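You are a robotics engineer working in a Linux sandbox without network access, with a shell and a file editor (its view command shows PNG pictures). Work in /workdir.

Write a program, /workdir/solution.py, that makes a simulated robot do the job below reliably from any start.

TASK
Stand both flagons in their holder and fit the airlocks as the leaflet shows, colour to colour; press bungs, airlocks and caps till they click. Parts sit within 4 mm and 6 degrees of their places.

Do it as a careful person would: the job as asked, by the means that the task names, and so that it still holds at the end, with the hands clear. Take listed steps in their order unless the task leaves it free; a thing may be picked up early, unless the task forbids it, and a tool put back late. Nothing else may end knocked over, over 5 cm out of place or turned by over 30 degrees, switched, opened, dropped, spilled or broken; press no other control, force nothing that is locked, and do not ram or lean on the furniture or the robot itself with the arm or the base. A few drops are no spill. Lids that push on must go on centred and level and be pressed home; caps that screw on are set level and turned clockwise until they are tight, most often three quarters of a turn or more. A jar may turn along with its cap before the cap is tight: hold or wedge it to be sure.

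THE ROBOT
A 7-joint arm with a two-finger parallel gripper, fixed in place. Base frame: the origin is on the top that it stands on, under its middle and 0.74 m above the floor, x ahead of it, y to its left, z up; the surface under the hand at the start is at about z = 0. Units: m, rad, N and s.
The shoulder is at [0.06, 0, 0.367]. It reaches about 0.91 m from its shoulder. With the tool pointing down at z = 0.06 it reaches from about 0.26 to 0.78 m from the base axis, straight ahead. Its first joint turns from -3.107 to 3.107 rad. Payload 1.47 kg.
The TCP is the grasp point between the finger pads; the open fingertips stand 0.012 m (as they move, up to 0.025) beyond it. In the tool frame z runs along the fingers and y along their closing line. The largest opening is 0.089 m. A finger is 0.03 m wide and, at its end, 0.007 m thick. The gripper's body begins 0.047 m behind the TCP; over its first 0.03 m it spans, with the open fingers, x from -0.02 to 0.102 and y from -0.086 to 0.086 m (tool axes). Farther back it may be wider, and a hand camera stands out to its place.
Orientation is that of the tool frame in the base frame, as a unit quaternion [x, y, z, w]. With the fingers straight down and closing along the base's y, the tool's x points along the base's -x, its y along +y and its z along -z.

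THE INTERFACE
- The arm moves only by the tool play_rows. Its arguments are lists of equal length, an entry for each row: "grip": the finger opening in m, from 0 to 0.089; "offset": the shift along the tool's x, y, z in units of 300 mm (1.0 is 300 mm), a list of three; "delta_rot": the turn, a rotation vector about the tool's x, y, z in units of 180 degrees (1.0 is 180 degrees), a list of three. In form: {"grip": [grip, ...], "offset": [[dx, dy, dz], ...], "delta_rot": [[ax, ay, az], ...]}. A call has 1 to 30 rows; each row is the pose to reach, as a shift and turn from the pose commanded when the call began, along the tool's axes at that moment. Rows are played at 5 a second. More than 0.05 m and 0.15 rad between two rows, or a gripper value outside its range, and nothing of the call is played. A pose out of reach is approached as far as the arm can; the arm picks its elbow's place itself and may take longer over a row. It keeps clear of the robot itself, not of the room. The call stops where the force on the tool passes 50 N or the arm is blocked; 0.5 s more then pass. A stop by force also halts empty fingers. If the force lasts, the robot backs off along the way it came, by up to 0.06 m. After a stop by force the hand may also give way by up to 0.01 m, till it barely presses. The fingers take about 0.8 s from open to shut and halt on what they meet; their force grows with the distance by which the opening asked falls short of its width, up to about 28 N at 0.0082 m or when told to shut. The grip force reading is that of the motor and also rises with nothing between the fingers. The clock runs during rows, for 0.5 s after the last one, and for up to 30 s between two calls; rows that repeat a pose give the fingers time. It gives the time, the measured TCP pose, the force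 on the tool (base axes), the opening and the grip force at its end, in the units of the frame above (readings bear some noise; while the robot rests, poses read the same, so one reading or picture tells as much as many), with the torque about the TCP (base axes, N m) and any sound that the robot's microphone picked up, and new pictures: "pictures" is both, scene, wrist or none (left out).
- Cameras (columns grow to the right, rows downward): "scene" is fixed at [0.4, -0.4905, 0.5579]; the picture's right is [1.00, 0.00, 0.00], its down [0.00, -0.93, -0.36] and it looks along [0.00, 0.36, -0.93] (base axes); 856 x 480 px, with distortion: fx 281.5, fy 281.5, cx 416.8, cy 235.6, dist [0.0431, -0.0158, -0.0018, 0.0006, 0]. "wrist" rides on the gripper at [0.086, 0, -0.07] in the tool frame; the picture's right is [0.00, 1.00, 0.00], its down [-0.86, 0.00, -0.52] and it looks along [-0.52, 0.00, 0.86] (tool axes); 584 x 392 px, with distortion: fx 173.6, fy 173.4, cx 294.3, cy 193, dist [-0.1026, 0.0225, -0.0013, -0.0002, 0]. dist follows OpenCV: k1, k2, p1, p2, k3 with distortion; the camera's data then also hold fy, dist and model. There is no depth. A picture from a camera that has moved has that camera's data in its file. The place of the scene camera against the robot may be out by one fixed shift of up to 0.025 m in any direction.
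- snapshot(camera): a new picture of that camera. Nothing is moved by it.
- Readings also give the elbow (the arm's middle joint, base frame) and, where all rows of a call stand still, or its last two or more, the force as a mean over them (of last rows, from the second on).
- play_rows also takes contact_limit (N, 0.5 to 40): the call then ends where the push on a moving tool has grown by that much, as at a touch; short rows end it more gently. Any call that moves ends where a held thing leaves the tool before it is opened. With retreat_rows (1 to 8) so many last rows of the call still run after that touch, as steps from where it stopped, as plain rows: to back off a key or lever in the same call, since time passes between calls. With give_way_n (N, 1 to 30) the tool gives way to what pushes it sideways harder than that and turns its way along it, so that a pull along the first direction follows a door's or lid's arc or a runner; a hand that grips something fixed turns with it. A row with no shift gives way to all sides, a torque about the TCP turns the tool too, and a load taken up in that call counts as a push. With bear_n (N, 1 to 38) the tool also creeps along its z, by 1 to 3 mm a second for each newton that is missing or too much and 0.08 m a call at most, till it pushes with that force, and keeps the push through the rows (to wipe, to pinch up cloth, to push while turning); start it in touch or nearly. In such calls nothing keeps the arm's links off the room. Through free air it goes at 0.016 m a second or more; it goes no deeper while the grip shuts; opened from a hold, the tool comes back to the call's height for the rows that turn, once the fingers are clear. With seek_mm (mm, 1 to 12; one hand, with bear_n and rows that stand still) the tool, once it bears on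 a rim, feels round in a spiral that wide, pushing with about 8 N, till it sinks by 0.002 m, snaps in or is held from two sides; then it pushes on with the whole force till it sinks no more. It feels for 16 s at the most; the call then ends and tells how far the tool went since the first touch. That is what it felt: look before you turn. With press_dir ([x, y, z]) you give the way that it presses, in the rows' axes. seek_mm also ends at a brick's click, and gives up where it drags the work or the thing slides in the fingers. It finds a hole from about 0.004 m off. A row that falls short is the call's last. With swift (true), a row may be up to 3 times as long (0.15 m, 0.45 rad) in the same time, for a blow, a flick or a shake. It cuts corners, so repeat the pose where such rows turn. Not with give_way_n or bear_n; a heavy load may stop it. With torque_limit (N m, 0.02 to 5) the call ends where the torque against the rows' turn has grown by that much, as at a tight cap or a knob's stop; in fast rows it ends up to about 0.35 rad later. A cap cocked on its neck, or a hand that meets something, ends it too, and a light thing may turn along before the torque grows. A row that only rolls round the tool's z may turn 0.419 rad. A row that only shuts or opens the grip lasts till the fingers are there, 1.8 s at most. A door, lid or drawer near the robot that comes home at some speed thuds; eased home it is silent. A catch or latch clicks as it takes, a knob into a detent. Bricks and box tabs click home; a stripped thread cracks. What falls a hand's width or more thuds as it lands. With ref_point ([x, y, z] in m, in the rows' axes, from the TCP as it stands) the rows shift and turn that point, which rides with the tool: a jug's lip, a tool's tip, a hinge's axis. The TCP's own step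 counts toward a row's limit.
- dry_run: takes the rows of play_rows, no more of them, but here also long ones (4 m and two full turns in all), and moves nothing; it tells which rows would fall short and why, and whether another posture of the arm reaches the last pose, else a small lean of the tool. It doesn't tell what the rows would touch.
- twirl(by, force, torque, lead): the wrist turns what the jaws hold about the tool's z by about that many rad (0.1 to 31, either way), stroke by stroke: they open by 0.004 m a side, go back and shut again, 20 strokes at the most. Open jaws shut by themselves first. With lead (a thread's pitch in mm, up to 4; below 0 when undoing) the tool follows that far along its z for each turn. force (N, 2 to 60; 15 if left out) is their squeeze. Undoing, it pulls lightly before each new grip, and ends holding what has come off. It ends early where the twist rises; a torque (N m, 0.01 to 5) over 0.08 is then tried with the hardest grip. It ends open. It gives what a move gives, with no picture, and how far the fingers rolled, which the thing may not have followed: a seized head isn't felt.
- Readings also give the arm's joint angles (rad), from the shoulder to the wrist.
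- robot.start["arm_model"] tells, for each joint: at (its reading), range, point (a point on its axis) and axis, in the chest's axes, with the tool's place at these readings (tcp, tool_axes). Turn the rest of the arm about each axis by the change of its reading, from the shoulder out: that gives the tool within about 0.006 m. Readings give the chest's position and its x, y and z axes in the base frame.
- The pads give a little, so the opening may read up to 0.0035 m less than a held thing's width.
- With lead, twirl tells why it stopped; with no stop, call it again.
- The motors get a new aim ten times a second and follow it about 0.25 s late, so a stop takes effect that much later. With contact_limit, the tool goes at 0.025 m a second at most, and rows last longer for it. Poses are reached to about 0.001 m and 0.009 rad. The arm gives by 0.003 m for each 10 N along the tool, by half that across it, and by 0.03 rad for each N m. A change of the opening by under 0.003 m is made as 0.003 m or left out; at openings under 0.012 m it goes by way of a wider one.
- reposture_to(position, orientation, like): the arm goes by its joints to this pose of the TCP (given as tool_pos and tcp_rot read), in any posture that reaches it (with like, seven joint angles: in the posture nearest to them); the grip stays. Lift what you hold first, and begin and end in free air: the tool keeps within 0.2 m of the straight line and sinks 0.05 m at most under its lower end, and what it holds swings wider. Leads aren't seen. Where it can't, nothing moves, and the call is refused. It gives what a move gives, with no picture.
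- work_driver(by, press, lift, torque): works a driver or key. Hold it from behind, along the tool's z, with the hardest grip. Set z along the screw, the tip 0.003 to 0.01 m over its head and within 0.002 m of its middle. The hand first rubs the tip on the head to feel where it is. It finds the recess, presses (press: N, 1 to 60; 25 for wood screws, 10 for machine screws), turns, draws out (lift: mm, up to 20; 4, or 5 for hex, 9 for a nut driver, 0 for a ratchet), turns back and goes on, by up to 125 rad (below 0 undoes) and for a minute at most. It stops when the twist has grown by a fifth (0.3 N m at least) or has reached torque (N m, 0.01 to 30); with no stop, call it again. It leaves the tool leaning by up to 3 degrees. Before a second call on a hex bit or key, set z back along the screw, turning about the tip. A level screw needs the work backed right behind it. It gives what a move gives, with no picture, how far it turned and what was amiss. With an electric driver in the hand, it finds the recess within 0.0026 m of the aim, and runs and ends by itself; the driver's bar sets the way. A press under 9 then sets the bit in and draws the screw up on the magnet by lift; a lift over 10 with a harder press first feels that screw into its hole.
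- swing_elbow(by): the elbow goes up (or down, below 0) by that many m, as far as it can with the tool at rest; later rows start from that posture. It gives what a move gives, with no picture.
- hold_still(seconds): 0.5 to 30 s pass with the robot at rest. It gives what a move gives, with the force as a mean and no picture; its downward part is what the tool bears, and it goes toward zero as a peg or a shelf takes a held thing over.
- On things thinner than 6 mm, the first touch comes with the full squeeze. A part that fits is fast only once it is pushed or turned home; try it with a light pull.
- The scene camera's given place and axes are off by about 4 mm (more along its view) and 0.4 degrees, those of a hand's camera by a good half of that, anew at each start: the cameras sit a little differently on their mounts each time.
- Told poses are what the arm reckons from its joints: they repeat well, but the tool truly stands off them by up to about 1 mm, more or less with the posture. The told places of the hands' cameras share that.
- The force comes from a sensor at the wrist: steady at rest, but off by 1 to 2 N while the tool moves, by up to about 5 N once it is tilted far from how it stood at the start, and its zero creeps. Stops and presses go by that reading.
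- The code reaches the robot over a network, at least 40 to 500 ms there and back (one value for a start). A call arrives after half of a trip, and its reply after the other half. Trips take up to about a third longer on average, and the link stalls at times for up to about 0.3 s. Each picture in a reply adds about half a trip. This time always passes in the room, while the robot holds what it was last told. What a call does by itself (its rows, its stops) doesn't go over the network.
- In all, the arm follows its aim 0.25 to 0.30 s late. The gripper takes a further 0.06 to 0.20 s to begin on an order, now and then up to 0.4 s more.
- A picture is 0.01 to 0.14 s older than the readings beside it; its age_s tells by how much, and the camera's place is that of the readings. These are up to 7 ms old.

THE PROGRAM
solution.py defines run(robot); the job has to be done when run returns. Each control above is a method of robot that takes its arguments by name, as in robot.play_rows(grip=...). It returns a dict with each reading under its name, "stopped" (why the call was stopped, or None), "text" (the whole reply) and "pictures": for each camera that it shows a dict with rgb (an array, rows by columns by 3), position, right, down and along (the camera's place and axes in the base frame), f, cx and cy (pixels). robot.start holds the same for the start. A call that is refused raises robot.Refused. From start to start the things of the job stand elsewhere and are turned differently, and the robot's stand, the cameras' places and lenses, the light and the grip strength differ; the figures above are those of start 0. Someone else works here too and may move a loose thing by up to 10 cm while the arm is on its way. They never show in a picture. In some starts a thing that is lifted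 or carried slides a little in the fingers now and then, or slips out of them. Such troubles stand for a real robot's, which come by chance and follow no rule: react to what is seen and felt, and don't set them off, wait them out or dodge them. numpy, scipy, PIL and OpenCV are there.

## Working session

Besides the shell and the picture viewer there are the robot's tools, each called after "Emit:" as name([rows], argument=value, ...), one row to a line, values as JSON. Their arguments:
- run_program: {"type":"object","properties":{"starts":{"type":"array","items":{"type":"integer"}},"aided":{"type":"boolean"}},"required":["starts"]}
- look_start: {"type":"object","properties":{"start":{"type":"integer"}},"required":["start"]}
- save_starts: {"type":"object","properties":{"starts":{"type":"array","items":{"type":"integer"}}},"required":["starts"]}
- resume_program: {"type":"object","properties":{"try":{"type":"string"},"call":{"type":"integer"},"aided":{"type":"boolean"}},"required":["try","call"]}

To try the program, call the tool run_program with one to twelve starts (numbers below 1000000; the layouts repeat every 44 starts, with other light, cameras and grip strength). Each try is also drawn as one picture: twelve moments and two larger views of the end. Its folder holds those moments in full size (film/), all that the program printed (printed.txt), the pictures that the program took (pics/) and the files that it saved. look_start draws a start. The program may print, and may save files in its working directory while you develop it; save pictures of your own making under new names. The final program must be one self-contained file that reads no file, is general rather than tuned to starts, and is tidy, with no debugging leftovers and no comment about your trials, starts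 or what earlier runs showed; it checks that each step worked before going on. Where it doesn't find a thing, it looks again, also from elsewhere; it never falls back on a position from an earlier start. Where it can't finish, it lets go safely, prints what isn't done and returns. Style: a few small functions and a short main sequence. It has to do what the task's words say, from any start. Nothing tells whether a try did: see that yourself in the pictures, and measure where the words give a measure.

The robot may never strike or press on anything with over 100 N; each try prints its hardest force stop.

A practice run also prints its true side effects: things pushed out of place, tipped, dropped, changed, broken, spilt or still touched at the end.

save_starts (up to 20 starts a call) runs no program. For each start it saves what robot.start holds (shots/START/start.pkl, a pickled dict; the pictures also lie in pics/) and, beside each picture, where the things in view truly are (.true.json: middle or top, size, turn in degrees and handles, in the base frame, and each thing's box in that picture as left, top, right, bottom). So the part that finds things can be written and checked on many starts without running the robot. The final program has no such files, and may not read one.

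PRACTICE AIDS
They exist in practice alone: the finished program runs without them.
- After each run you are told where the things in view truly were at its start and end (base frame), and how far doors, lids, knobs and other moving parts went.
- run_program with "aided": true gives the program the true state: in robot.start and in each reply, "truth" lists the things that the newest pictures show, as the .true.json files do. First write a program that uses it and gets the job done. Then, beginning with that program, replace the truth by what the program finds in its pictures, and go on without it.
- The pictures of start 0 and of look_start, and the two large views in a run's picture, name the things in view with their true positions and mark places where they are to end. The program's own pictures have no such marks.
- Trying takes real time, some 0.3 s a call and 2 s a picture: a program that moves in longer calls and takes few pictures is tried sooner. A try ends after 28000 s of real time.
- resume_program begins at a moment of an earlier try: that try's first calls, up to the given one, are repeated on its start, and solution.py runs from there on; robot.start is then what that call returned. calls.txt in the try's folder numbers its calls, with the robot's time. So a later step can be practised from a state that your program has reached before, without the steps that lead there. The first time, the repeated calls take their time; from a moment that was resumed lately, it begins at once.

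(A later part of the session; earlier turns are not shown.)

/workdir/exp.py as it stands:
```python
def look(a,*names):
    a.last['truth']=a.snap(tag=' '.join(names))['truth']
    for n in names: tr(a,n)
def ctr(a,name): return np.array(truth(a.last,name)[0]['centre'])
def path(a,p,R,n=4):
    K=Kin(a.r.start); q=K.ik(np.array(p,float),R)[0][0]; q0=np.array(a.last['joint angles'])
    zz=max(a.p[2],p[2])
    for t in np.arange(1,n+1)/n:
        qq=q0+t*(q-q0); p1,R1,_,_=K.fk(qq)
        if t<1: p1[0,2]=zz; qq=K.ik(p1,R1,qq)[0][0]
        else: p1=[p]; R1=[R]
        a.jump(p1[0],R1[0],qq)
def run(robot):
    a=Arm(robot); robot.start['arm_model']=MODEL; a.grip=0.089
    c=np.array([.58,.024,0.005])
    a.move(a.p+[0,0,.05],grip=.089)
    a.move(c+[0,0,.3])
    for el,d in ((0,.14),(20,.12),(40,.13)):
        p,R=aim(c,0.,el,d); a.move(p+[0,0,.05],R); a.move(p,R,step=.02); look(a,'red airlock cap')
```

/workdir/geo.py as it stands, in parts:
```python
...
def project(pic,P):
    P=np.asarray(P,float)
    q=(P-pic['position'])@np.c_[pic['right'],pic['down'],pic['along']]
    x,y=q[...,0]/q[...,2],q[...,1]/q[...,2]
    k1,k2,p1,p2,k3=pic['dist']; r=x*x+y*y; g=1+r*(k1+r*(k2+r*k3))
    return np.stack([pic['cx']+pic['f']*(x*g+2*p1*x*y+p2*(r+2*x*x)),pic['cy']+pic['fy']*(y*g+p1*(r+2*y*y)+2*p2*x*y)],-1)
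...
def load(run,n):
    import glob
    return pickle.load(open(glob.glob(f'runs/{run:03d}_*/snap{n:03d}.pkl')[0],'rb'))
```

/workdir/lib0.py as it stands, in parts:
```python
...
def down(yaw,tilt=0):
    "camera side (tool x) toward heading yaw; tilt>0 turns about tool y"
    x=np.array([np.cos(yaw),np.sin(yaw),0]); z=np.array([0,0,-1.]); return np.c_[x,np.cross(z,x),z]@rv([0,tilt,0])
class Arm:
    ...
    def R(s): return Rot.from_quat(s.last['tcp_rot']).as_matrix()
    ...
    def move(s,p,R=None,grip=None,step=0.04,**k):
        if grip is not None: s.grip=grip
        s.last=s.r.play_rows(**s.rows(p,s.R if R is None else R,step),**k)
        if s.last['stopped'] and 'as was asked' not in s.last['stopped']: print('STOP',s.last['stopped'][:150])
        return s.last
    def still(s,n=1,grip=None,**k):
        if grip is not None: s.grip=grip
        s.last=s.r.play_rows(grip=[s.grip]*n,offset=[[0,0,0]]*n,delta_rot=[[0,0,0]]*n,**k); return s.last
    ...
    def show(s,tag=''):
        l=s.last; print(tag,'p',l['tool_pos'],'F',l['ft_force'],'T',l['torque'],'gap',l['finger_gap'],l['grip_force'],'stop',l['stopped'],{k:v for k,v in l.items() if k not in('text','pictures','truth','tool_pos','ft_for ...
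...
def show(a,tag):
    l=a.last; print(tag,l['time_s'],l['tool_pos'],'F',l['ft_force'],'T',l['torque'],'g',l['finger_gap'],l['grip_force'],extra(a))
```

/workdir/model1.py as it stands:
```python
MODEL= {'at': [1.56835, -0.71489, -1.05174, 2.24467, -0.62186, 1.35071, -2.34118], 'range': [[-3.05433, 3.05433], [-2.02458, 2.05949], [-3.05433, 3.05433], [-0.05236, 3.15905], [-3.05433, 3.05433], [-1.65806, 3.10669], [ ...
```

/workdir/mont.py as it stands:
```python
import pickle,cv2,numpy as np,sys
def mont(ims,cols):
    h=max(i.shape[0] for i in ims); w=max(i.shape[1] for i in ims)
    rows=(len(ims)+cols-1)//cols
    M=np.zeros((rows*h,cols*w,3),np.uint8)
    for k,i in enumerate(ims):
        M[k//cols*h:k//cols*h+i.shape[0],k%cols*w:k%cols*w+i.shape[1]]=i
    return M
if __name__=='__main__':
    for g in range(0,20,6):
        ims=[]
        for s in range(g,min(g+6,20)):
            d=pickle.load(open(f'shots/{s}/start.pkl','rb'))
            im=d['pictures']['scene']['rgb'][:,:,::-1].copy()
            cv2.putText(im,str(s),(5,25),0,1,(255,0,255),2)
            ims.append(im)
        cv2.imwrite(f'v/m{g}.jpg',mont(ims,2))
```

View /workdir/v/a.jpg

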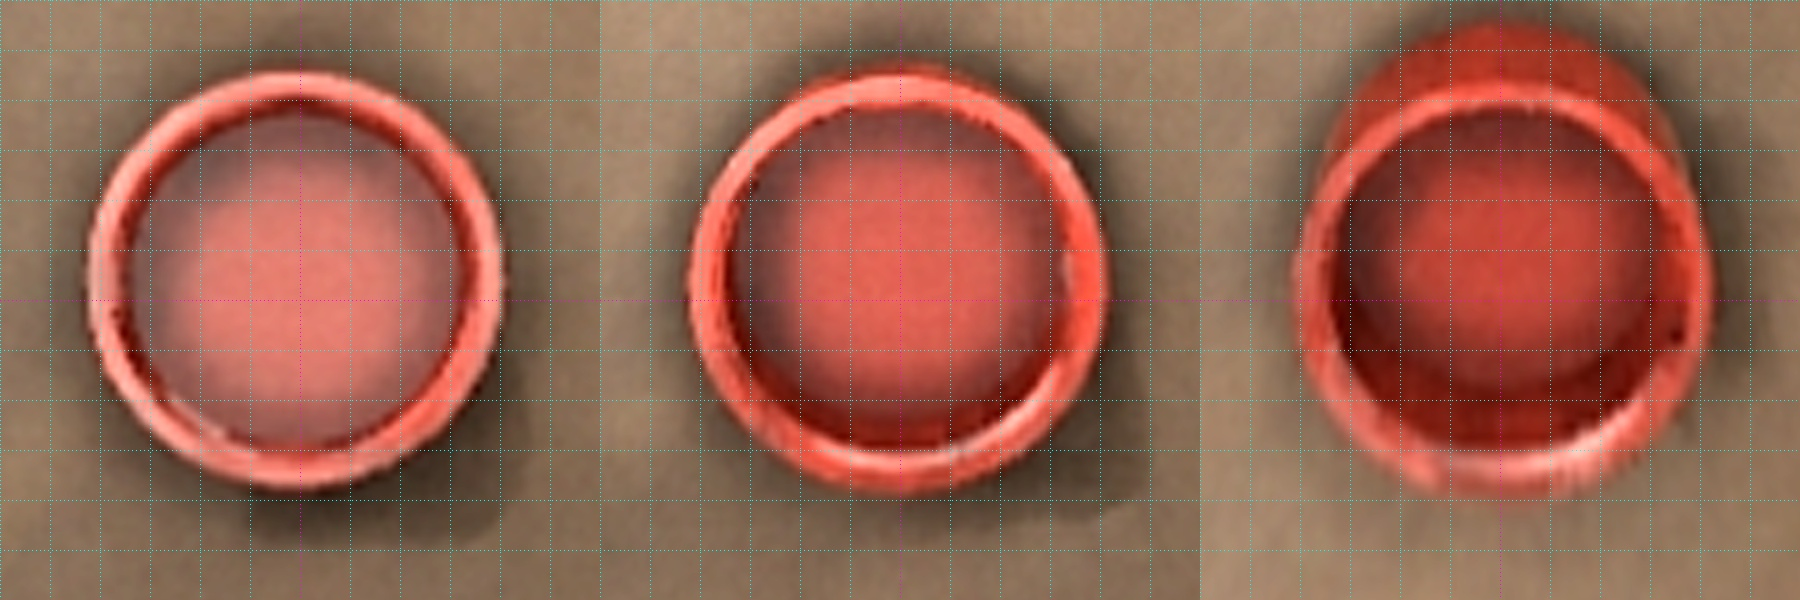

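```bash
cd /workdir && python3 - <<'E'
s=open('/workdir/exp.py').read()
i=s.index('def run(robot)')
s=s[:i]+'''def run(robot):
    a=Arm(robot); robot.start['arm_model']=MODEL; a.grip=0.
    f=np.array([.3935,-.1693,0]); R=down(-.6); name='red airlock cap'
    for dx,dy in ((-1,0),(-2,0),(-3,0),(0,0),(-1,1),(-1,-1),(-1,2),(-1,-2),(1,0)):
        p=f+R@[dx*1e-3,dy*1e-3,0]
        a.move(p+[0,0,.244],R); a.move(p+[0,0,.244],R)
        a.move(p+[0,0,.234],R,step=.0005,contact_limit=1.); show(a,f'{dx},{dy}'); look(a,name,'red airlock')
        a.move(a.p+[0,0,.01])
'''
open('/workdir/exp.py','w').write(s)
E
cat lib0.py kin.py model1.py exp.py > solution.py
```

```text
(no output)
```

Emit:
resume_program(try="runs/015_start1", call=123, aided=true)

```text
start 1: the program ran to its end; ended at 191 s after 45 calls; force stops 0; side effects: brew root cap is still touched; picture: runs/017_start1/film.png
truly, at the start (base frame, m): flower brew flagon middle [0.326, 0.065, 0.068], turned -130.0 degrees; airlock bell middle [0.65, -0.234, 0.016], turned -179.0 degrees; root brew flagon middle [0.563, -0.448, 0.068], turned 35.0 degrees; airlock bell middle [0.467, -0.086, 0.016], turned 64.0 degrees; yellow bung middle [0.62, -0.165, 0.014], turned -82.0 degrees; yellow airlock middle [0.515, -0.363, 0.017], turned -179.0 degrees; yellow airlock cap middle [0.508, -0.157, 0.006], turned 74.0 degrees; red bung middle [0.543, -0.044, 0.014], turned -126.0 degrees; red airlock middle [0.419, -0.458, 0.017], turned 25.0 degrees; red airlock cap middle [0.262, -0.244, 0.006], turned -139.0 degrees
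truly, at the end (base frame, m): flower brew flagon middle [0.481, -0.258, 0.08], turned -130.0 degrees; airlock bell middle [0.65, -0.234, 0.016], turned -179.0 degrees; root brew flagon middle [0.393, -0.169, 0.08], turned 34.0 degrees; airlock bell middle [0.394, -0.169, 0.196], turned 64.0 degrees; yellow bung middle [0.712, -0.162, 0.014], turned -82.0 degrees; yellow airlock middle [0.515, -0.363, 0.017], turned -179.0 degrees; yellow airlock cap middle [0.508, -0.157, 0.006], turned 74.0 degrees; red bung middle [0.393, -0.169, 0.147], turned -128.0 degrees; red airlock middle [0.393, -0.169, 0.177], turned 69.0 degrees; red airlock cap middle [0.394, -0.17, 0.23], turned -139.0 degrees; airlock block middle [0.349, -0.302, 0.017], turned 135.0 degrees; airlock leaflet middle [0.184, -0.432, 0.133], turned 134.0 degrees
-1,0 147.0 [0.3928, -0.1689, 0.2394] F [0.4, -0.2, 0.5] T [0.04, 0.02, 0.01] g 0.0405 27.4 stopped in row 12: TOUCH
    red airlock cap [0.393, -0.169, 0.219] -139.0 0 [0.213, 0.225]
    red airlock [0.393, -0.169, 0.177] 69.0 0 [0.14, 0.214]
-2,0 152.2 [0.3917, -0.1682, 0.2402] F [-0.1, 0.0, 0.8] T [0.02, 0.02, 0.0] g 0.0405 27.7 stopped in row 11: TOUCH
    red airlock cap [0.392, -0.168, 0.22] -139.0 0 [0.214, 0.225]
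    red airlock [0.393, -0.169, 0.177] 69.0 0 [0.14, 0.214]
-3,0 157.2 [0.3909, -0.1678, 0.2403] F [0.0, 0.0, 0.7] T [0.02, 0.03, 0.0] g 0.0405 27.9 stopped in row 10: TOUCH
    red airlock cap [0.391, -0.168, 0.22] -139.0 0 [0.214, 0.225]
    red airlock [0.393, -0.169, 0.177] 69.0 0 [0.14, 0.214]
0,0 162.2 [0.3932, -0.1692, 0.2397] F [0.1, 0.2, 0.3] T [-0.01, 0.04, 0.0] g 0.0405 27.7 stopped in row 10: TOUCH
    red airlock cap [0.393, -0.169, 0.219] -139.0 0 [0.213, 0.225]
    red airlock [0.393, -0.169, 0.177] 69.0 0 [0.14, 0.214]
-1,1 167.3 [0.3924, -0.1695, 0.2403] F [0.3, 0.1, 0.8] T [0.05, 0.05, 0.0] g 0.0405 27.3 stopped in row 10: TOUCH
    red airlock cap [0.392, -0.17, 0.22] -139.0 0 [0.214, 0.225]
    red airlock [0.393, -0.169, 0.177] 69.0 0 [0.14, 0.214]
-1,-1 175.0 [0.3934, -0.168, 0.2335] F [0.3, -0.6, 0.7] T [0.03, 0.03, 0.01] g 0.0405 28.1 stopped in row 21: TOUCH
    red airlock cap [0.393, -0.168, 0.213] -139.0 0 [0.207, 0.219]
    red airlock [0.393, -0.169, 0.177] 69.0 0 [0.14, 0.214]
-1,2 180.0 [0.3914, -0.1707, 0.2405] F [0.0, -0.2, 0.3] T [0.03, 0.0, 0.0] g 0.0405 27.4 stopped in row 10: TOUCH
    red airlock cap [0.391, -0.171, 0.22] -139.0 0 [0.214, 0.226]
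    red airlock [0.393, -0.169, 0.177] 69.0 0 [0.14, 0.214]
-1,-2 185.3 [0.3946, -0.1675, 0.2402] F [-0.1, -0.1, 0.6] T [0.03, 0.0, -0.01] g 0.0405 27.8 stopped in row 11: TOUCH
    red airlock cap [0.395, -0.168, 0.22] -139.0 0 [0.214, 0.225]
    red airlock [0.393, -0.169, 0.177] 69.0 0 [0.14, 0.214]
1,0 190.5 [0.3939, -0.1695, 0.24] F [0.0, 0.3, 0.5] T [0.02, 0.01, 0.0] g 0.0405 27.3 stopped in row 11: TOUCH
    red airlock cap [0.394, -0.17, 0.22] -139.0 0 [0.214, 0.225]
    red airlock [0.393, -0.169, 0.177] 69.0 0 [0.14, 0.214]
```

```bash
cd /workdir && cut -c1-200 $(ls -d runs/* | tail -1)/printed.txt | head -14
```

```text
-1,0 147.0 [0.3928, -0.1689, 0.2394] F [0.4, -0.2, 0.5] T [0.04, 0.02, 0.01] g 0.0405 27.4 stopped in row 12: TOUCH
    red airlock cap [0.393, -0.169, 0.219] -139.0 0 [0.213, 0.225]
    red airlock [0.393, -0.169, 0.177] 69.0 0 [0.14, 0.214]
-2,0 152.2 [0.3917, -0.1682, 0.2402] F [-0.1, 0.0, 0.8] T [0.02, 0.02, 0.0] g 0.0405 27.7 stopped in row 11: TOUCH
    red airlock cap [0.392, -0.168, 0.22] -139.0 0 [0.214, 0.225]
    red airlock [0.393, -0.169, 0.177] 69.0 0 [0.14, 0.214]
-3,0 157.2 [0.3909, -0.1678, 0.2403] F [0.0, 0.0, 0.7] T [0.02, 0.03, 0.0] g 0.0405 27.9 stopped in row 10: TOUCH
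    red airlock cap [0.391, -0.168, 0.22] -139.0 0 [0.214, 0.225]
    red airlock [0.393, -0.169, 0.177] 69.0 0 [0.14, 0.214]
0,0 162.2 [0.3932, -0.1692, 0.2397] F [0.1, 0.2, 0.3] T [-0.01, 0.04, 0.0] g 0.0405 27.7 stopped in row 10: TOUCH
    red airlock cap [0.393, -0.169, 0.219] -139.0 0 [0.213, 0.225]
    red airlock [0.393, -0.169, 0.177] 69.0 0 [0.14, 0.214]
-1,1 167.3 [0.3924, -0.1695, 0.2403] F [0.3, 0.1, 0.8] T [0.05, 0.05, 0.0] g 0.0405 27.3 stopped in row 10: TOUCH
    red airlock cap [0.392, -0.17, 0.22] -139.0 0 [0.214, 0.225]
```

```bash
cd /workdir
python3 - <<'E'
s=open('/workdir/exp.py').read()
i=s.index('def run(robot)')
s=s[:i]+'''def run(robot):
    a=Arm(robot); robot.start['arm_model']=MODEL; a.grip=0.
    f=np.array([.3933,-.1683,0]); R=down(-.6); name='red airlock cap'
    for dx,dy in ((-2,0),(2,0),(0,2),(1.5,-1.5),(-3,-1)):
        p=f+R@[dx*1e-3,dy*1e-3,0]
        a.move(p+[0,0,.243],R); a.move(p+[0,0,.242],R)
        a.still(10,bear_n=3,seek_mm=4); show(a,f'{dx},{dy}'); look(a,name,'red airlock')
        a.move(a.p+[0,0,.012])
'''
open('/workdir/exp.py','w').write(s)
E
cat lib0.py kin.py model1.py exp.py > solution.py
```

```text
(no output)
```

Emit:
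resume_program(try="runs/015_start1", call=123, aided=true)

```text
start 1: the program ran to its end; ended at 193 s after 25 calls; force stops 0; side effects: brew root cap is still touched; picture: runs/018_start1/film.png
truly, at the start (base frame, m): flower brew flagon middle [0.326, 0.065, 0.068], turned -130.0 degrees; airlock bell middle [0.65, -0.234, 0.016], turned -179.0 degrees; root brew flagon middle [0.563, -0.448, 0.068], turned 35.0 degrees; airlock bell middle [0.467, -0.086, 0.016], turned 64.0 degrees; yellow bung middle [0.62, -0.165, 0.014], turned -82.0 degrees; yellow airlock middle [0.515, -0.363, 0.017], turned -179.0 degrees; yellow airlock cap middle [0.508, -0.157, 0.006], turned 74.0 degrees; red bung middle [0.543, -0.044, 0.014], turned -126.0 degrees; red airlock middle [0.419, -0.458, 0.017], turned 25.0 degrees; red airlock cap middle [0.262, -0.244, 0.006], turned -139.0 degrees
truly, at the end (base frame, m): flower brew flagon middle [0.481, -0.258, 0.08], turned -130.0 degrees; airlock bell middle [0.65, -0.234, 0.016], turned -179.0 degrees; root brew flagon middle [0.393, -0.169, 0.08], turned 33.0 degrees; airlock bell middle [0.394, -0.171, 0.196], turned 71.0 degrees; yellow bung middle [0.712, -0.162, 0.014], turned -82.0 degrees; yellow airlock middle [0.515, -0.363, 0.017], turned -179.0 degrees; yellow airlock cap middle [0.508, -0.157, 0.006], turned 74.0 degrees; red bung middle [0.393, -0.169, 0.147], turned -128.0 degrees; red airlock middle [0.393, -0.169, 0.177], turned 69.0 degrees; red airlock cap middle [0.389, -0.166, 0.226], turned -139.0 degrees; airlock block middle [0.349, -0.302, 0.017], turned 135.0 degrees; airlock leaflet middle [0.184, -0.432, 0.133], turned 134.0 degrees
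-2,0 150.7 [0.3936, -0.1673, 0.2336] F [-0.3, -0.9, 1.0] T [-0.01, 0.04, 0.0] g 0.0405 27.7 mean force: [-0.02, -0.52, 2.63] | the tool went since the first touch: [0.0018, 0.0007, -0.0064] | stopped in row 10: it sank and bears again, or is held from two sides
    red airlock cap [0.394, -0.167, 0.213] -139.0 1 [0.207, 0.219]
    red airlock [0.393, -0.168, 0.177] 69.0 0 [0.14, 0.214]
2,0 157.0 [0.3944, -0.169, 0.2337] F [-0.7, 0.1, 0.8] T [0.03, 0.01, 0.01] g 0.0405 27.6 mean force: [-0.62, 0.08, 1.99] | the tool went since the first touch: [-0.0005, 0.0005, -0.0063] | stopped in row 10: it sank and bears again, or is held from two sides
    red airlock cap [0.394, -0.169, 0.213] -139.0 1 [0.207, 0.219]
    red airlock [0.394, -0.169, 0.177] 69.0 0 [0.14, 0.214]
0,2 163.1 [0.3922, -0.1701, 0.2336] F [0.8, 0.4, 1.1] T [0.07, 0.0, 0.0] g 0.0405 27.9 mean force: [0.62, 0.45, 1.92] | the tool went since the first touch: [-0.0004, -0.0007, -0.0058] | stopped in row 10: it sank and bears again, or is held from two sides
    red airlock cap [0.392, -0.17, 0.213] -139.0 0 [0.208, 0.219]
    red airlock [0.393, -0.169, 0.177] 69.0 0 [0.14, 0.215]
1.5,-1.5 173.3 [0.3935, -0.1681, 0.2337] F [-0.3, -0.2, 1.2] T [-0.02, -0.01, 0.0] g 0.0405 27.5 mean force: [-0.39, -0.22, 2.6] | the tool went since the first touch: [-0.0025, -0.0002, -0.0063] | stopped in row 10: it sank and bears again, or is held from two sides
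    red airlock cap [0.393, -0.168, 0.213] -139.0 2 [0.207, 0.22]
    red airlock [0.393, -0.169, 0.177] 69.0 0 [0.14, 0.214]
-3,-1 191.9 [0.3897, -0.1656, 0.2342] F [0.7, -0.7, 0.8] T [0.02, -0.01, 0.01] g 0.0405 27.4 mean force: [-0.17, -0.2, 3.08] | the tool went since the first touch: [-0.0022, 0.0006, -0.0065] | stopped in row 10: it sank and bears again, or is held from two sides
    red airlock cap [0.39, -0.166, 0.214] -139.0 0 [0.208, 0.22]
    red airlock [0.391, -0.167, 0.178] 69.0 1 [0.14, 0.215]
```

```bash
cd /workdir
python3 - <<'E'
s=open('/workdir/exp.py').read()
i=s.index('def run(robot)')
s=s[:i]+'''def run(robot):
    a=Arm(robot); robot.start['arm_model']=MODEL; a.grip=0.
    f=np.array([.3933,-.1683,0]); R=down(-.6); name='red airlock cap'
    p=f+R@[-2e-3,0,0]
    a.move(p+[0,0,.243],R); a.move(p+[0,0,.242],R)
    a.still(10,bear_n=3,seek_mm=4); show(a,'seek'); look(a,name,'red airlock')
    for n in (6,10,14,18,22,26,30,34,38):
        a.still(4,bear_n=n); show(a,f'bear{n}'); look(a,name)
        if 'snap' in a.last['text']: break
    a.move(a.p+[0,0,.002]); show(a,'ease')
    a.still(2,grip=.06); show(a,'open'); a.move(f+[-.02,.014,.27],R); look(a,name,'airlock bell','red airlock')
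'''
open('/workdir/exp.py','w').write(s)
E
cat lib0.py kin.py model1.py exp.py > solution.py
```

```text
(no output)
```

Emit:
resume_program(try="runs/015_start1", call=123, aided=true)

```text
start 1: the program ran to its end; ended at 164 s after 20 calls; force stops 0; side effects: none; picture: runs/019_start1/film.png
truly, at the start (base frame, m): flower brew flagon middle [0.326, 0.065, 0.068], turned -130.0 degrees; airlock bell middle [0.65, -0.234, 0.016], turned -179.0 degrees; root brew flagon middle [0.563, -0.448, 0.068], turned 35.0 degrees; airlock bell middle [0.467, -0.086, 0.016], turned 64.0 degrees; yellow bung middle [0.62, -0.165, 0.014], turned -82.0 degrees; yellow airlock middle [0.515, -0.363, 0.017], turned -179.0 degrees; yellow airlock cap middle [0.508, -0.157, 0.006], turned 74.0 degrees; red bung middle [0.543, -0.044, 0.014], turned -126.0 degrees; red airlock middle [0.419, -0.458, 0.017], turned 25.0 degrees; red airlock cap middle [0.262, -0.244, 0.006], turned -139.0 degrees
truly, at the end (base frame, m): flower brew flagon middle [0.481, -0.258, 0.08], turned -130.0 degrees; airlock bell middle [0.65, -0.234, 0.016], turned -179.0 degrees; root brew flagon middle [0.393, -0.169, 0.08], turned 34.0 degrees; yellow bung middle [0.712, -0.162, 0.014], turned -82.0 degrees; yellow airlock middle [0.515, -0.363, 0.017], turned -179.0 degrees; yellow airlock cap middle [0.508, -0.157, 0.006], turned 74.0 degrees; red bung middle [0.393, -0.169, 0.147], turned -128.0 degrees; red airlock middle [0.393, -0.169, 0.177], turned 69.0 degrees; red airlock cap middle [0.393, -0.169, 0.212], turned -137.0 degrees; airlock block middle [0.349, -0.302, 0.017], turned 135.0 degrees; airlock leaflet middle [0.184, -0.432, 0.133],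 turned 134.0 degrees
seek 150.7 [0.3936, -0.1673, 0.2336] F [-0.3, -0.9, 1.0] T [-0.01, 0.04, 0.0] g 0.0405 27.7 mean force: [-0.02, -0.52, 2.63] | the tool went since the first touch: [0.0018, 0.0007, -0.0064] | stopped in row 10: it sank and bears again, or is held from two sides
    red airlock cap [0.394, -0.167, 0.213] -139.0 1 [0.207, 0.219]
    red airlock [0.393, -0.168, 0.177] 69.0 0 [0.14, 0.214]
bear6 152.2 [0.3944, -0.168, 0.2334] F [-1.9, -0.5, 5.9] T [0.01, 0.13, 0.0] g 0.0405 27.6 mean force: [-1.63, -0.65, 5.23]
    red airlock cap [0.394, -0.168, 0.213] -139.0 0 [0.207, 0.219]
bear10 153.7 [0.3954, -0.1687, 0.2335] F [-2.7, -0.3, 9.9] T [0.01, 0.08, 0.0] g 0.0405 27.3 mean force: [-2.41, -0.4, 9.04]
    red airlock cap [0.395, -0.169, 0.213] -139.0 0 [0.207, 0.219]
bear14 155.2 [0.3963, -0.1688, 0.2336] F [-2.6, -0.3, 13.1] T [-0.03, 0.1, -0.01] g 0.0405 27.7 mean force: [-2.83, -0.26, 13.27]
    red airlock cap [0.396, -0.169, 0.213] -139.0 1 [0.207, 0.219]
bear18 156.7 [0.3972, -0.169, 0.2336] F [-3.2, 0.5, 18.6] T [0.0, 0.11, -0.01] g 0.0405 27.4 mean force: [-3.1, 0.48, 17.45]
    red airlock cap [0.397, -0.17, 0.213] -139.0 1 [0.207, 0.219]
bear22 158.2 [0.3979, -0.1695, 0.2331] F [-3.4, 0.3, 20.7] T [-0.01, 0.1, 0.01] g 0.0405 27.5 mean force: [-3.39, 0.37, 20.43]
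    red airlock cap [0.398, -0.17, 0.213] -138.0 1 [0.207, 0.22]
bear26 159.7 [0.3977, -0.1696, 0.2299] F [-4.0, 0.6, 23.8] T [-0.01, 0.23, 0.0] g 0.0405 27.5 mean force: [-3.86, 0.42, 23.12] | heard: snap
    red airlock cap [0.398, -0.17, 0.213] -137.0 1 [0.206, 0.219]
ease 160.6 [0.3973, -0.1694, 0.2299] F [-3.6, 0.3, 20.1] T [-0.06, 0.15, -0.02] g 0.0405 26.9 
open 162.5 [0.397, -0.1693, 0.2298] F [0.1, -0.3, 0.3] T [0.05, 0.02, 0.01] g 0.0597 0.1 mean force: [-0.1, -0.18, 0.34]
    red airlock cap [0.393, -0.169, 0.212] -137.0 0 [0.206, 0.218]
    airlock bell [0.65, -0.234, 0.016] -179.0 0 [0.0, 0.032]
    airlock bell [0.394, -0.169, 0.196] 66.0 0 [0.18, 0.212]
    red airlock [0.393, -0.169, 0.177] 69.0 0 [0.14, 0.214]
```

```bash
cd /workdir
python3 - <<'E'
import json,glob,pickle,numpy as np
import cv2
print(open(glob.glob('shots/1/pics/*scene*.true.json')[0]).read()[:900])
W=900
A=np.full((W,W,3),255,np.uint8);B=A.copy()
col=lambda n:(0,0,255) if 'red' in n or 'root' in n else (0,200,230) if 'yellow' in n or 'flower' in n else (120,120,120) if 'bell' in n else (0,120,0) if 'block' in n else (255,0,0)
for s in range(44):
    T=[]
    for f in glob.glob(f'shots/{s}/pics/*.true.json'):
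        t=json.load(open(f)); t=t['things'] if isinstance(t,dict) else t
        T+=t
    d=pickle.load(open(f'shots/{s}/start.pkl','rb'))
    L=[t for t in T if 'leaflet' in t['name']]; K=[t for t in T if 'block' in t['name']]
    print(s,np.round(d['tool_pos'],2),np.round(d['pictures']['scene']['position'],2),L and (L[0]['centre'][:2],L[0]['yaw']),K and (K[0]['centre'][:2],K[0]['yaw']),len({(t['name'],tuple(t['centre'])) for t in T}))
    for t in T:
        x,y=t['centre'][:2]; cv2.circle(A,(int(W/2-y*500),int(W*.7-x*500)),3,col(t['name']),-1)
        if L:
            a=np.radians(L[0]['yaw']); dx,dy=np.array([x,y])-L[0]['centre'][:2]; u=dx*np.cos(a)+dy*np.sin(a); v=-dx*np.sin(a)+dy*np.cos(a)
            cv2.circle(B,(int(W/2+u*800),int(100-v*800)),3,col(t['name']),-1)
for k in range(-10,11):
    cv2.line(A,(int(W/2+k*50),0),(int(W/2+k*50),W),(200,200,200) if k else (0,0,0),1); cv2.line(A,(0,int(W*.7+k*50)),(W,int(W*.7+k*50)),(200,200,200) if k else (0,0,0),1)
    cv2.line(B,(int(W/2+k*80),0),(int(W/2+k*80),W),(200,200,200) if k else (0,0,0),1); cv2.line(B,(0,100+k*80),(W,100+k*80),(200,200,200) if k else (0,0,0),1)
cv2.imwrite('v/a.jpg',np.hstack([A,B]))
E
```

```text
{"time_s": 0.0, "things": [{"name": "flower brew flagon", "centre": [0.326, 0.065, 0.068], "size": [0.072, 0.072, 0.135], "yaw": -130.0, "tilt": 0, "foot_top_z": [0.0, 0.135], "box": [198, 205, 256, 263]}, {"name": "airlock bell", "centre": [0.65, -0.234, 0.016], "size": [0.022, 0.022, 0.032], "yaw": -179.0, "tilt": 0, "foot_top_z": [0.0, 0.032], "box": [434, 261, 444, 277]}, {"name": "root brew flagon", "centre": [0.563, -0.448, 0.068], "size": [0.072, 0.072, 0.135], "yaw": 35.0, "tilt": 0, "foot_top_z": [0.0, 0.135], "box": [453, 353, 502, 407]}, {"name": "airlock bell", "centre": [0.467, -0.086, 0.016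], "size": [0.022, 0.022, 0.032], "yaw": 64.0, "tilt": 0, "foot_top_z": [0.0, 0.032], "box": [321, 255, 334, 270]}, {"name": "yellow bung", "centre": [0.62, -0.165, 0.014], "size": [0.037, 0.037, 0.027], "yaw": -82.0, "tilt": 0, "foot_top_z": [0.0, 0.027], "box": [400, 243, 418, 261]}, {"
0 [ 0.45 -0.28  0.32] [ 0.4  -0.49  0.56] [] [] 10
1 [0.43 0.1  0.35] [ 0.41 -0.49  0.71] [] [] 10
2 [-0.03 -0.48  0.27] [ 0.21 -0.5   0.71] ([-0.101, -0.471], 92.0) ([0.083, -0.46], 90.0) 12
3 [0.46 0.06 0.35] [0.24 0.48 0.56] [] [] 10
4 [ 0.15 -0.39  0.31] [ 0.39 -0.64  0.55] ([-0.131, -0.418], 91.0) ([0.083, -0.46], 90.0) 12
5 [0.47 0.25 0.31] [0.23 0.64 0.55] [] ([0.497, -0.049], -170.0) 11
6 [ 0.31 -0.39  0.26] [ 0.06 -0.65  0.71] [] ([0.083, -0.41], 90.0) 11
7 [ 0.49 -0.22  0.26] [ 0.39 -0.49  0.56] ([0.136, -0.387], 137.0) ([0.294, -0.227], 120.0) 14
8 [ 0.4  -0.01  0.36] [0.22 0.63 0.56] ([0.658, -0.149], -135.0) ([0.514, -0.005], -135.0) 12
9 [-0.07 -0.5   0.32] [ 0.06 -0.64  0.55] ([-0.162, -0.509], 89.0) ([0.033, -0.46], 90.0) 12
10 [ 0.12 -0.37  0.34] [ 0.4  -0.5   0.71] ([-0.129, -0.463], 91.0) ([0.094, -0.506], 94.0) 12
11 [ 0.43 -0.3   0.34] [ 0.06 -0.65  0.71] [] [] 10
12 [ 0.41 -0.22  0.35] [ 0.07 -0.51  0.71] [] [] 10
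13 [ 0.47 -0.25  0.25] [ 0.06 -0.65  0.72] [] [] 10
14 [ 0.21 -0.42  0.34] [ 0.39 -0.64  0.55] ([-0.121, -0.41], 90.0) ([0.083, -0.41], 90.0) 12
15 [-0.03  0.46  0.25] [0.22 0.64 0.71] [] [] 10
16 [0.38 0.1  0.25] [0.07 0.5  0.55] ([0.728, -0.079], -137.0) ([0.585, 0.066], -135.0) 12
17 [0.46 0.09 0.33] [ 0.4  -0.49  0.71] [] [] 10
18 [ 0.46 -0.06  0.26] [ 0.41 -0.49  0.55] [] ([0.278, -0.373], 135.0) 11
19 [ 0.32 -0.33  0.32] [ 0.06 -0.5   0.71] [] [] 10
20 [ 0.38 -0.26  0.28] [ 0.06 -0.65  0.71] [] ([0.083, -0.46], 90.0) 11
21 [ 0.3  -0.25  0.28] [ 0.05 -0.64  0.71] [] ([-0.007, -0.351], 96.0) 11
22 [-0.13 -0.43  0.35] [ 0.21 -0.5   0.71] ([-0.121, -0.41], 90.0) ([0.083, -0.431], 89.0) 12
23 [ 0.46 -0.05  0.28] [ 0.06 -0.5   0.71] ([0.771, 0.016], -39.0) ([0.571, -0.052], -45.0) 14
24 [-0.06 -0.49  0.33] [ 0.23 -0.64  0.71] ([-0.106, -0.514], 97.0) ([0.1, -0.524], 76.0) 12
25 [0.26 0.31 0.29] [ 0.39 -0.48  0.72] [] ([0.54, 0.367], 0.0) 15
26 [0.48 0.23 0.28] [0.22 0.63 0.55] ([0.611, -0.143], -135.0) ([0.514, -0.005], -135.0) 15
27 [ 0.32 -0.17  0.27] [ 0.22 -0.49  0.55] [] ([0.083, -0.36], 90.0) 11
28 [ 0.27 -0.46  0.35] [ 0.05 -0.64  0.55] [] ([-0.017, -0.41], 90.0) 11
29 [ 0.52 -0.09  0.25] [0.06 0.49 0.71] [] [] 10
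30 [ 0.25 -0.3   0.33] [0.41 0.48 0.73] ([0.296, -0.52], 136.0) ([0.349, -0.302], 135.0) 12
31 [0.41 0.11 0.35] [ 0.4  -0.49  0.71] [] [] 10
32 [-0.16 -0.4   0.29] [ 0.39 -0.65  0.71] ([-0.165, -0.4], 95.0) ([0.033, -0.46], 90.0) 12
33 [ 0.13 -0.33  0.26] [ 0.21 -0.65  0.71] ([-0.073, -0.403], 84.0) ([0.083, -0.46], 90.0) 12
34 [0.37 0.29 0.27] [ 0.07 -0.49  0.72] [] ([0.585, 0.066], -135.0) 11
35 [0.43 0.17 0.29] [ 0.41 -0.48  0.71] [] ([0.54, 0.367], 0.0) 13
36 [ 0.37 -0.37  0.29] [0.23 0.48 0.56] ([0.359, -0.576], -178.0) ([0.46, -0.367], -180.0) 12
37 [ 0.26 -0.39  0.29] [ 0.39 -0.66  0.71] [] ([-0.017, -0.46], 90.0) 11
38 [-0.08 -0.5   0.31] [ 0.39 -0.49  0.55] ([0.041, -0.688], 141.0) ([0.132, -0.484], 128.0) 12
39 [ 0.41 -0.04  0.33] [0.23 0.64 0.55] [] [] 10
40 [0.24 0.35 0.28] [0.39 0.64 0.55] ([0.579, 0.432], -89.0) ([0.37, 0.523], -78.0) 12
41 [0.24 0.29 0.31] [0.4  0.63 0.72] [] ([0.46, 0.033], -180.0) 11
42 [0.43 0.1  0.3 ] [0.21 0.48 0.56] [] [] 10
43 [ 0.48 -0.    0.31] [ 0.4  -0.49  0.71] [] [] 10
```

View /workdir/v/a.jpg

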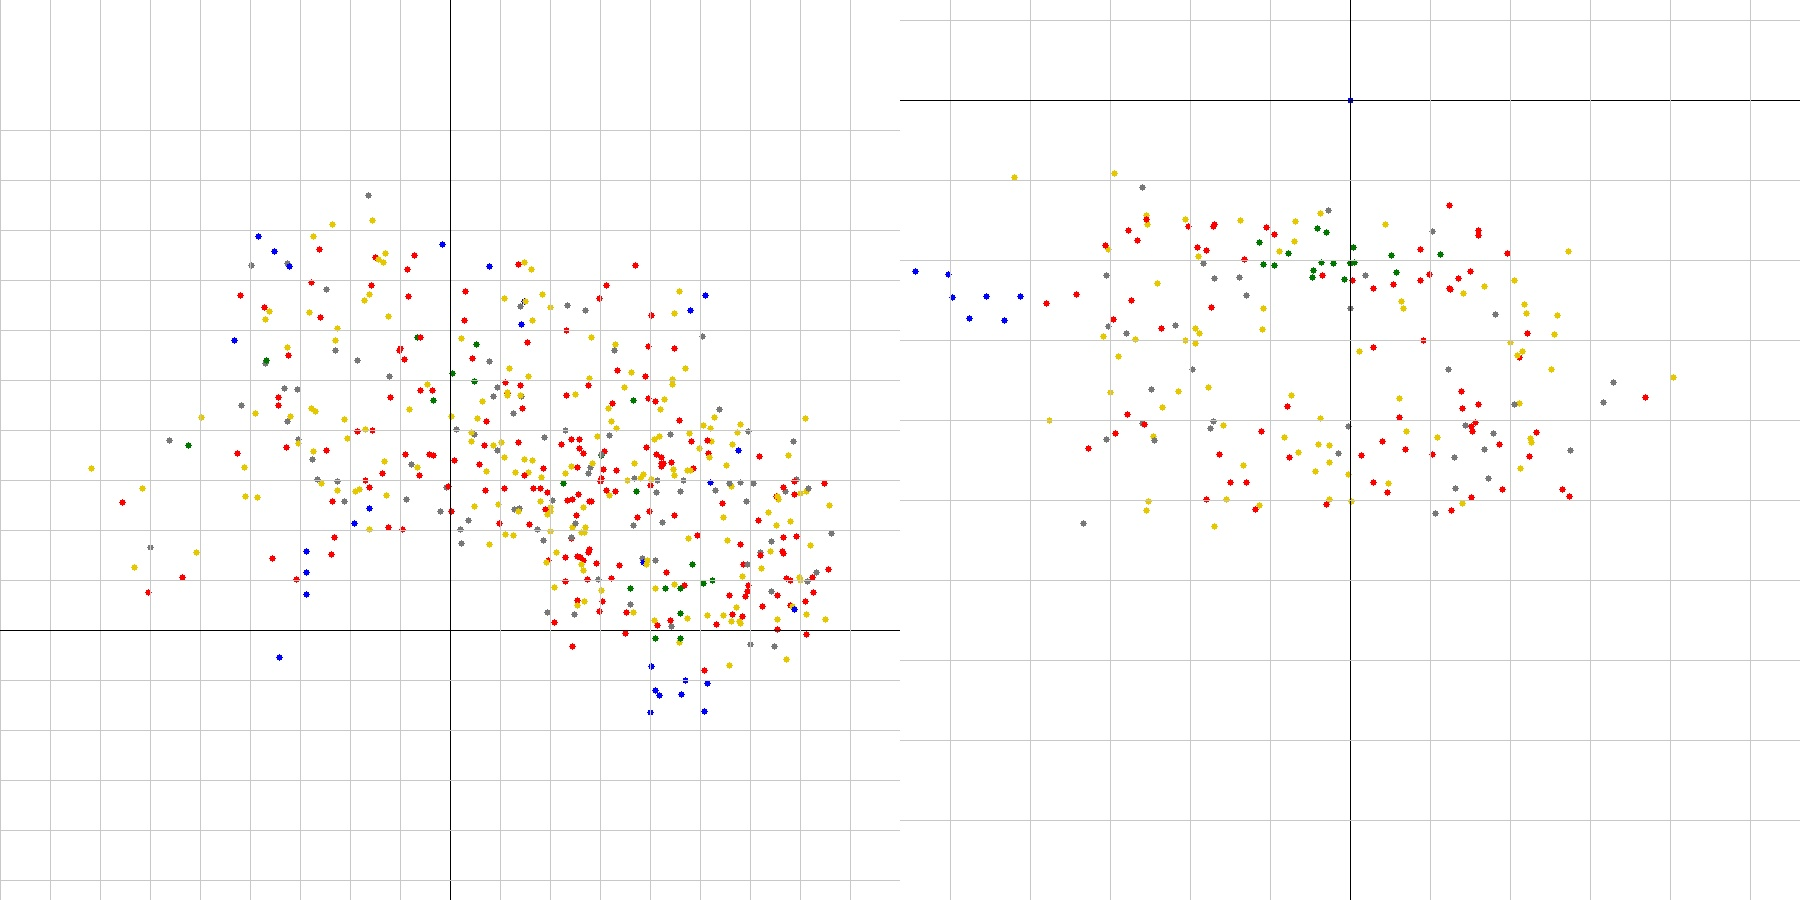

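```bash
cd /workdir && python3 - <<'E'
import pickle,cv2,numpy as np
from mont import mont
ims=[]
for s in range(0,24):
    d=pickle.load(open(f'shots/{s}/start.pkl','rb'))
    im=d['pictures']['wrist']['rgb'][:330,40:544,::-1].copy(); cv2.putText(im,str(s),(5,25),0,1,(255,0,255),2); ims.append(im)
cv2.imwrite('v/a.jpg',mont(ims,4),[1,90])
E
```

```text
(no output)
```

View /workdir/v/a.jpg

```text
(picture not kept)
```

```bash
cd /workdir
cat > cols.py <<'E'
import json,glob,pickle,numpy as np,cv2
from geo import *
import collections
S=collections.defaultdict(list); tabs=[]
for s in range(48):
    d=pickle.load(open(f'shots/{s}/start.pkl','rb'))
    for cam in ('wrist',):
        pic=d['pictures'][cam]; T=json.load(open(glob.glob(f'shots/{s}/pics/*{cam}*.true.json')[0]))['things']
        im=pic['rgb'].astype(np.float32)+4; L=np.log(im)
        F=np.stack([L[...,0]-L[...,1],L[...,1]-L[...,2],L.mean(2)],-1)
        m=(F[...,0]>.05)&(F[...,0]<.4)&(F[...,1]>.08)&(F[...,1]<.4)&(F[...,2]>3.3); m[218:]=False
        tab=np.median(F[m],0); tabs.append(tab); F=F-tab
        def add(k,P):
            uv=np.round(project(pic,P)).astype(int).reshape(-1,2); ok=(uv[:,0]>0)&(uv[:,0]<583)&(uv[:,1]>0)&(uv[:,1]<215)&(((np.reshape(P,(-1,3))-pic['position'])@pic['along'])>.1)
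            if ok.any(): S[k].append(F[uv[ok,1],uv[ok,0]])
        ring=lambda c,r,z:np.array([[c[0]+r*np.cos(t),c[1]+r*np.sin(t),z] for t in np.arange(8)*np.pi/4])
        for t in T:
            n=t['name'];c=t['centre']
            if 'bung' in n: add(n[0],ring(c,.012,.027))
            if 'cap' in n: add(n[0],ring(c,.01,.011)); add('table',ring(c,.04,0)); add('table',ring(c,.03,0))
            if 'bell' in n: add('bell',ring(c,.003,.016));add('bell',ring(c,.003,.028))
            if n.endswith('airlock') and t['tilt']>80:
                a=np.radians(t['yaw']); add('cup',ring(np.array(c)-.018*np.array([np.cos(a),np.sin(a),0]),.006,.017))
            if 'flagon' in n: add('liq'+n[0],ring(c,.015,.04)); add('rim',ring(c,.0175,.135))
            if 'block' in n:
                a=np.radians(t['yaw']); add('block',np.vstack([ring(np.array(c)+k*np.array([np.cos(a),np.sin(a),0]),.01,.034) for k in(-.01,.01)]))
tabs=np.array(tabs); print(tabs.mean(0),tabs.std(0),tabs.min(0),tabs.max(0))
C=dict(r=(0,0,255),y=(0,200,230),table=(0,0,0),bell=(255,0,255),cup=(255,0,0),liqf=(0,255,120),liqr=(0,60,140),rim=(255,255,0),block=(0,150,0))
A=np.full((800,900,3),255,np.uint8);B=A.copy()
for k in np.arange(-1,3,.25):
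    for I in(A,B): cv2.line(I,(int(300+k*500),0),(int(300+k*500),800),(220,220,220) if k else (99,99,99),1)
    cv2.line(A,(0,int(620-k*300)),(900,int(620-k*300)),(220,220,220) if k else (99,99,99),1);cv2.line(B,(0,int(450-k*300)),(900,int(450-k*300)),(220,220,220) if k else (99,99,99),1)
for k,v in S.items():
    v=np.vstack(v); print(k,len(v),np.round(np.percentile(v,[10,50,90],axis=0).T,2).tolist())
    for a,b,l in v: cv2.circle(A,(int(300+a*500),int(620-b*300)),2,C[k],-1); cv2.circle(B,(int(300+a*500),int(450-l*300)),2,C[k],-1)
cv2.imwrite('v/a.jpg',np.hstack([A,B]))
E
python3 cols.py
```

```text
[0.17441471 0.18583046 4.5866027 ] [0.03086262 0.03393956 0.16248845] [0.08701134 0.09633112 4.275557  ] [0.2480731  0.24981165 4.8893685 ]
bell 1000 [[-0.19, -0.16, -0.13], [-0.19, -0.13, -0.1], [0.36, 0.8, 0.94]]
liqr 213 [[-0.05, 0.22, 0.35], [-0.06, 0.13, 0.37], [-0.88, -0.51, 0.21]]
rim 293 [[-0.2, -0.16, -0.05], [-0.12, -0.06, 0.13], [0.06, 0.32, 0.69]]
cup 430 [[-0.23, -0.2, 0.06], [-0.21, -0.19, 0.07], [-0.44, 0.74, 0.9]]
y 457 [[-0.1, 0.02, 0.06], [0.42, 0.74, 0.98], [0.21, 0.38, 0.53]]
table 977 [[-0.02, 0.0, 0.05], [-0.02, 0.01, 0.06], [-0.33, -0.11, 0.06]]
r 475 [[0.34, 0.61, 0.69], [-0.12, -0.06, 0.0], [-0.2, 0.06, 0.33]]
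liqf 228 [[-0.08, 0.02, 0.07], [0.22, 0.7, 1.07], [-0.45, 0.19, 0.48]]
block 314 [[-0.0, 0.04, 0.06], [0.02, 0.08, 0.14], [0.17, 0.32, 0.48]]
```

View /workdir/v/a.jpg

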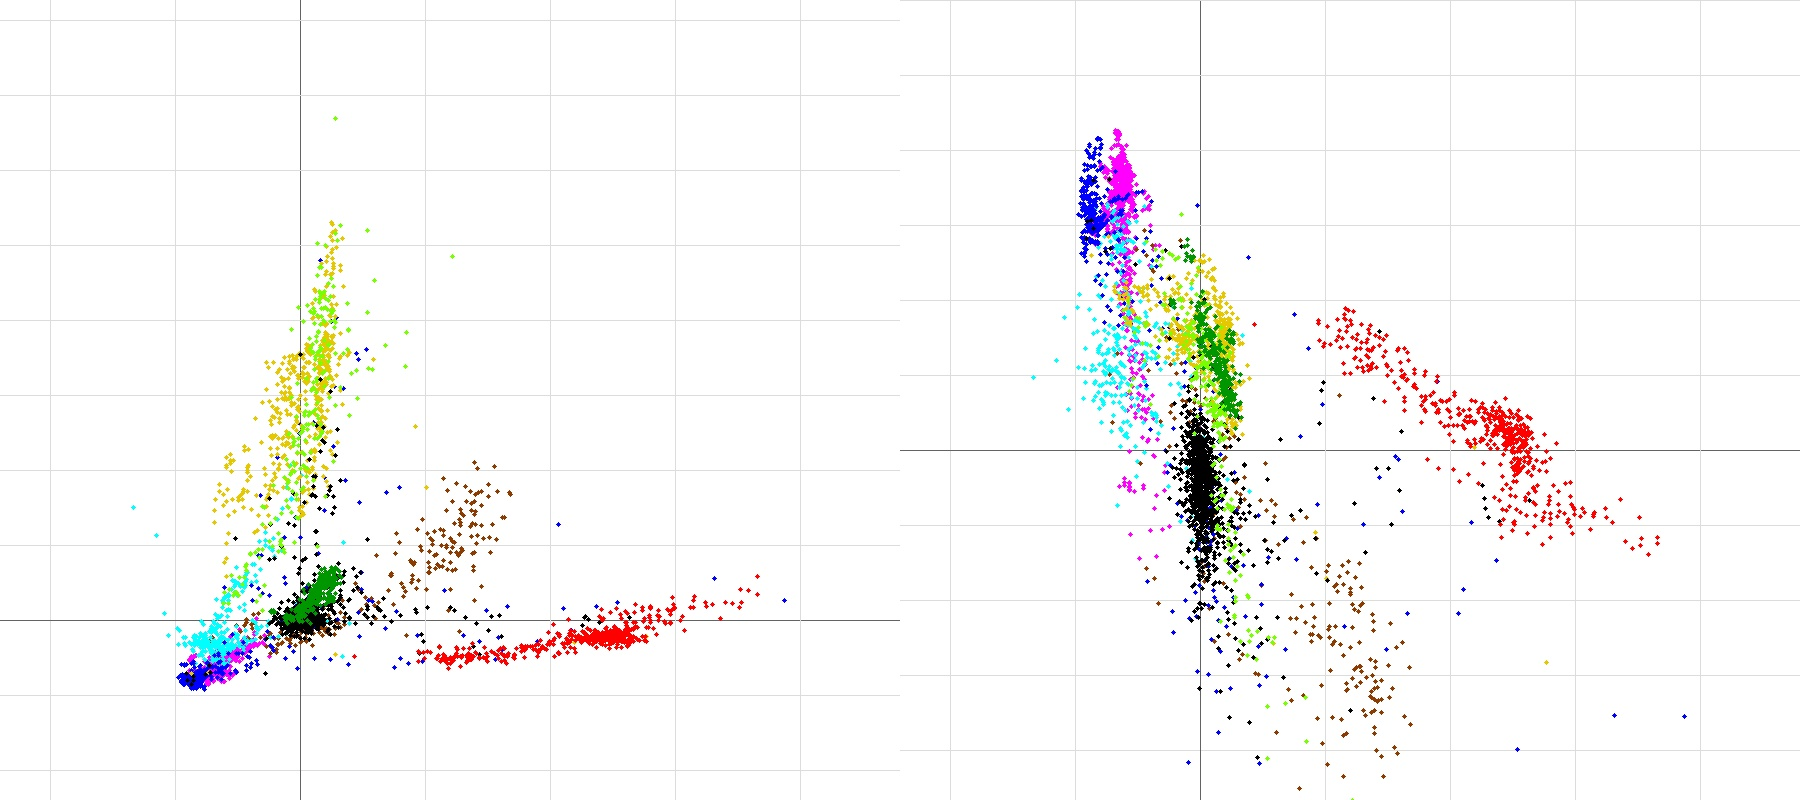

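```bash
cd /workdir && ls runs/013_start1/pics | head -8; cat $(ls runs/013_start1/pics/*.json | sed -n 3p) | head -c 700; echo; python3 - <<'E'
from geo import *
P=np.array([[x,y,0] for x in np.arange(.55,.62,.01) for y in np.arange(-.33,-.28,.01)])
for n in range(0,38,2):
    d=load(6,n); pic=d['pic']; uv=np.round(project(pic,P)).astype(int); ok=(uv[:,0]>0)&(uv[:,0]<583)&(uv[:,1]>0)&(uv[:,1]<215)
    if ok.sum()>10: print(n,np.median(pic['rgb'][uv[ok,1],uv[ok,0]],0),pic['rgb'].mean().round(),end=' | ')
print(pic.keys())
import model1; print({k:np.round(v,4).tolist() for k,v in model1.MODEL.items() if k!='note' and not isinstance(v,str)})
E
```

```text
092_wrist.json
092_wrist.png
096_wrist.json
096_wrist.png
099_wrist.json
099_wrist.png
101_wrist.json
101_wrist.png
{"position": [0.4227, -0.0953, 0.1062], "right": [0.9389, -0.3442, 0.0007], "down": [0.1776, 0.4864, 0.8555], "along": [-0.2948, -0.8031, 0.5178], "f": 173.6, "cx": 294.3, "cy": 193.0, "fy": 173.4, "dist": [-0.1026, 0.0225, -0.0013, -0.0002, 0], "model": "radial", "age_s": 0.021}
4 [111.  89.  70.] 101.0 | 6 [138. 110.  87.] 131.0 | 8 [129. 104.  81.] 122.0 | 10 [106.   84.5  66. ] 100.0 | 16 [112.  90.  70.] 116.0 | 18 [138. 111.  87.] 142.0 | 20 [134. 107.  84.] 129.0 | 22 [133.5 108.   84.5] 111.0 | 24 [138. 112.  88.] 129.0 | 26 [133. 107.  85.] 120.0 | 28 [135. 109.  86.] 113.0 | 36 [112.  90.  71.] 106.0 | dict_keys(['position', 'right', 'down', 'along', 'f', 'cx', 'cy', 'fy', 'dist', 'model', 'age_s', 'rgb'])Traceback (most recent call last):
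  File "<stdin>", line 7, in <module>
    return _wrapfunc(a, 'round', decimals=decimals, out=out)
    return _wrapit(obj, method, *args, **kwds)
    result = getattr(arr, method)(*args, **kwds)
numpy._core._exceptions._UFuncOutputCastingError: Cannot cast ufunc 'multiply' output from dtype('float64') to dtype('bool') with casting rule 'same_kind'
```

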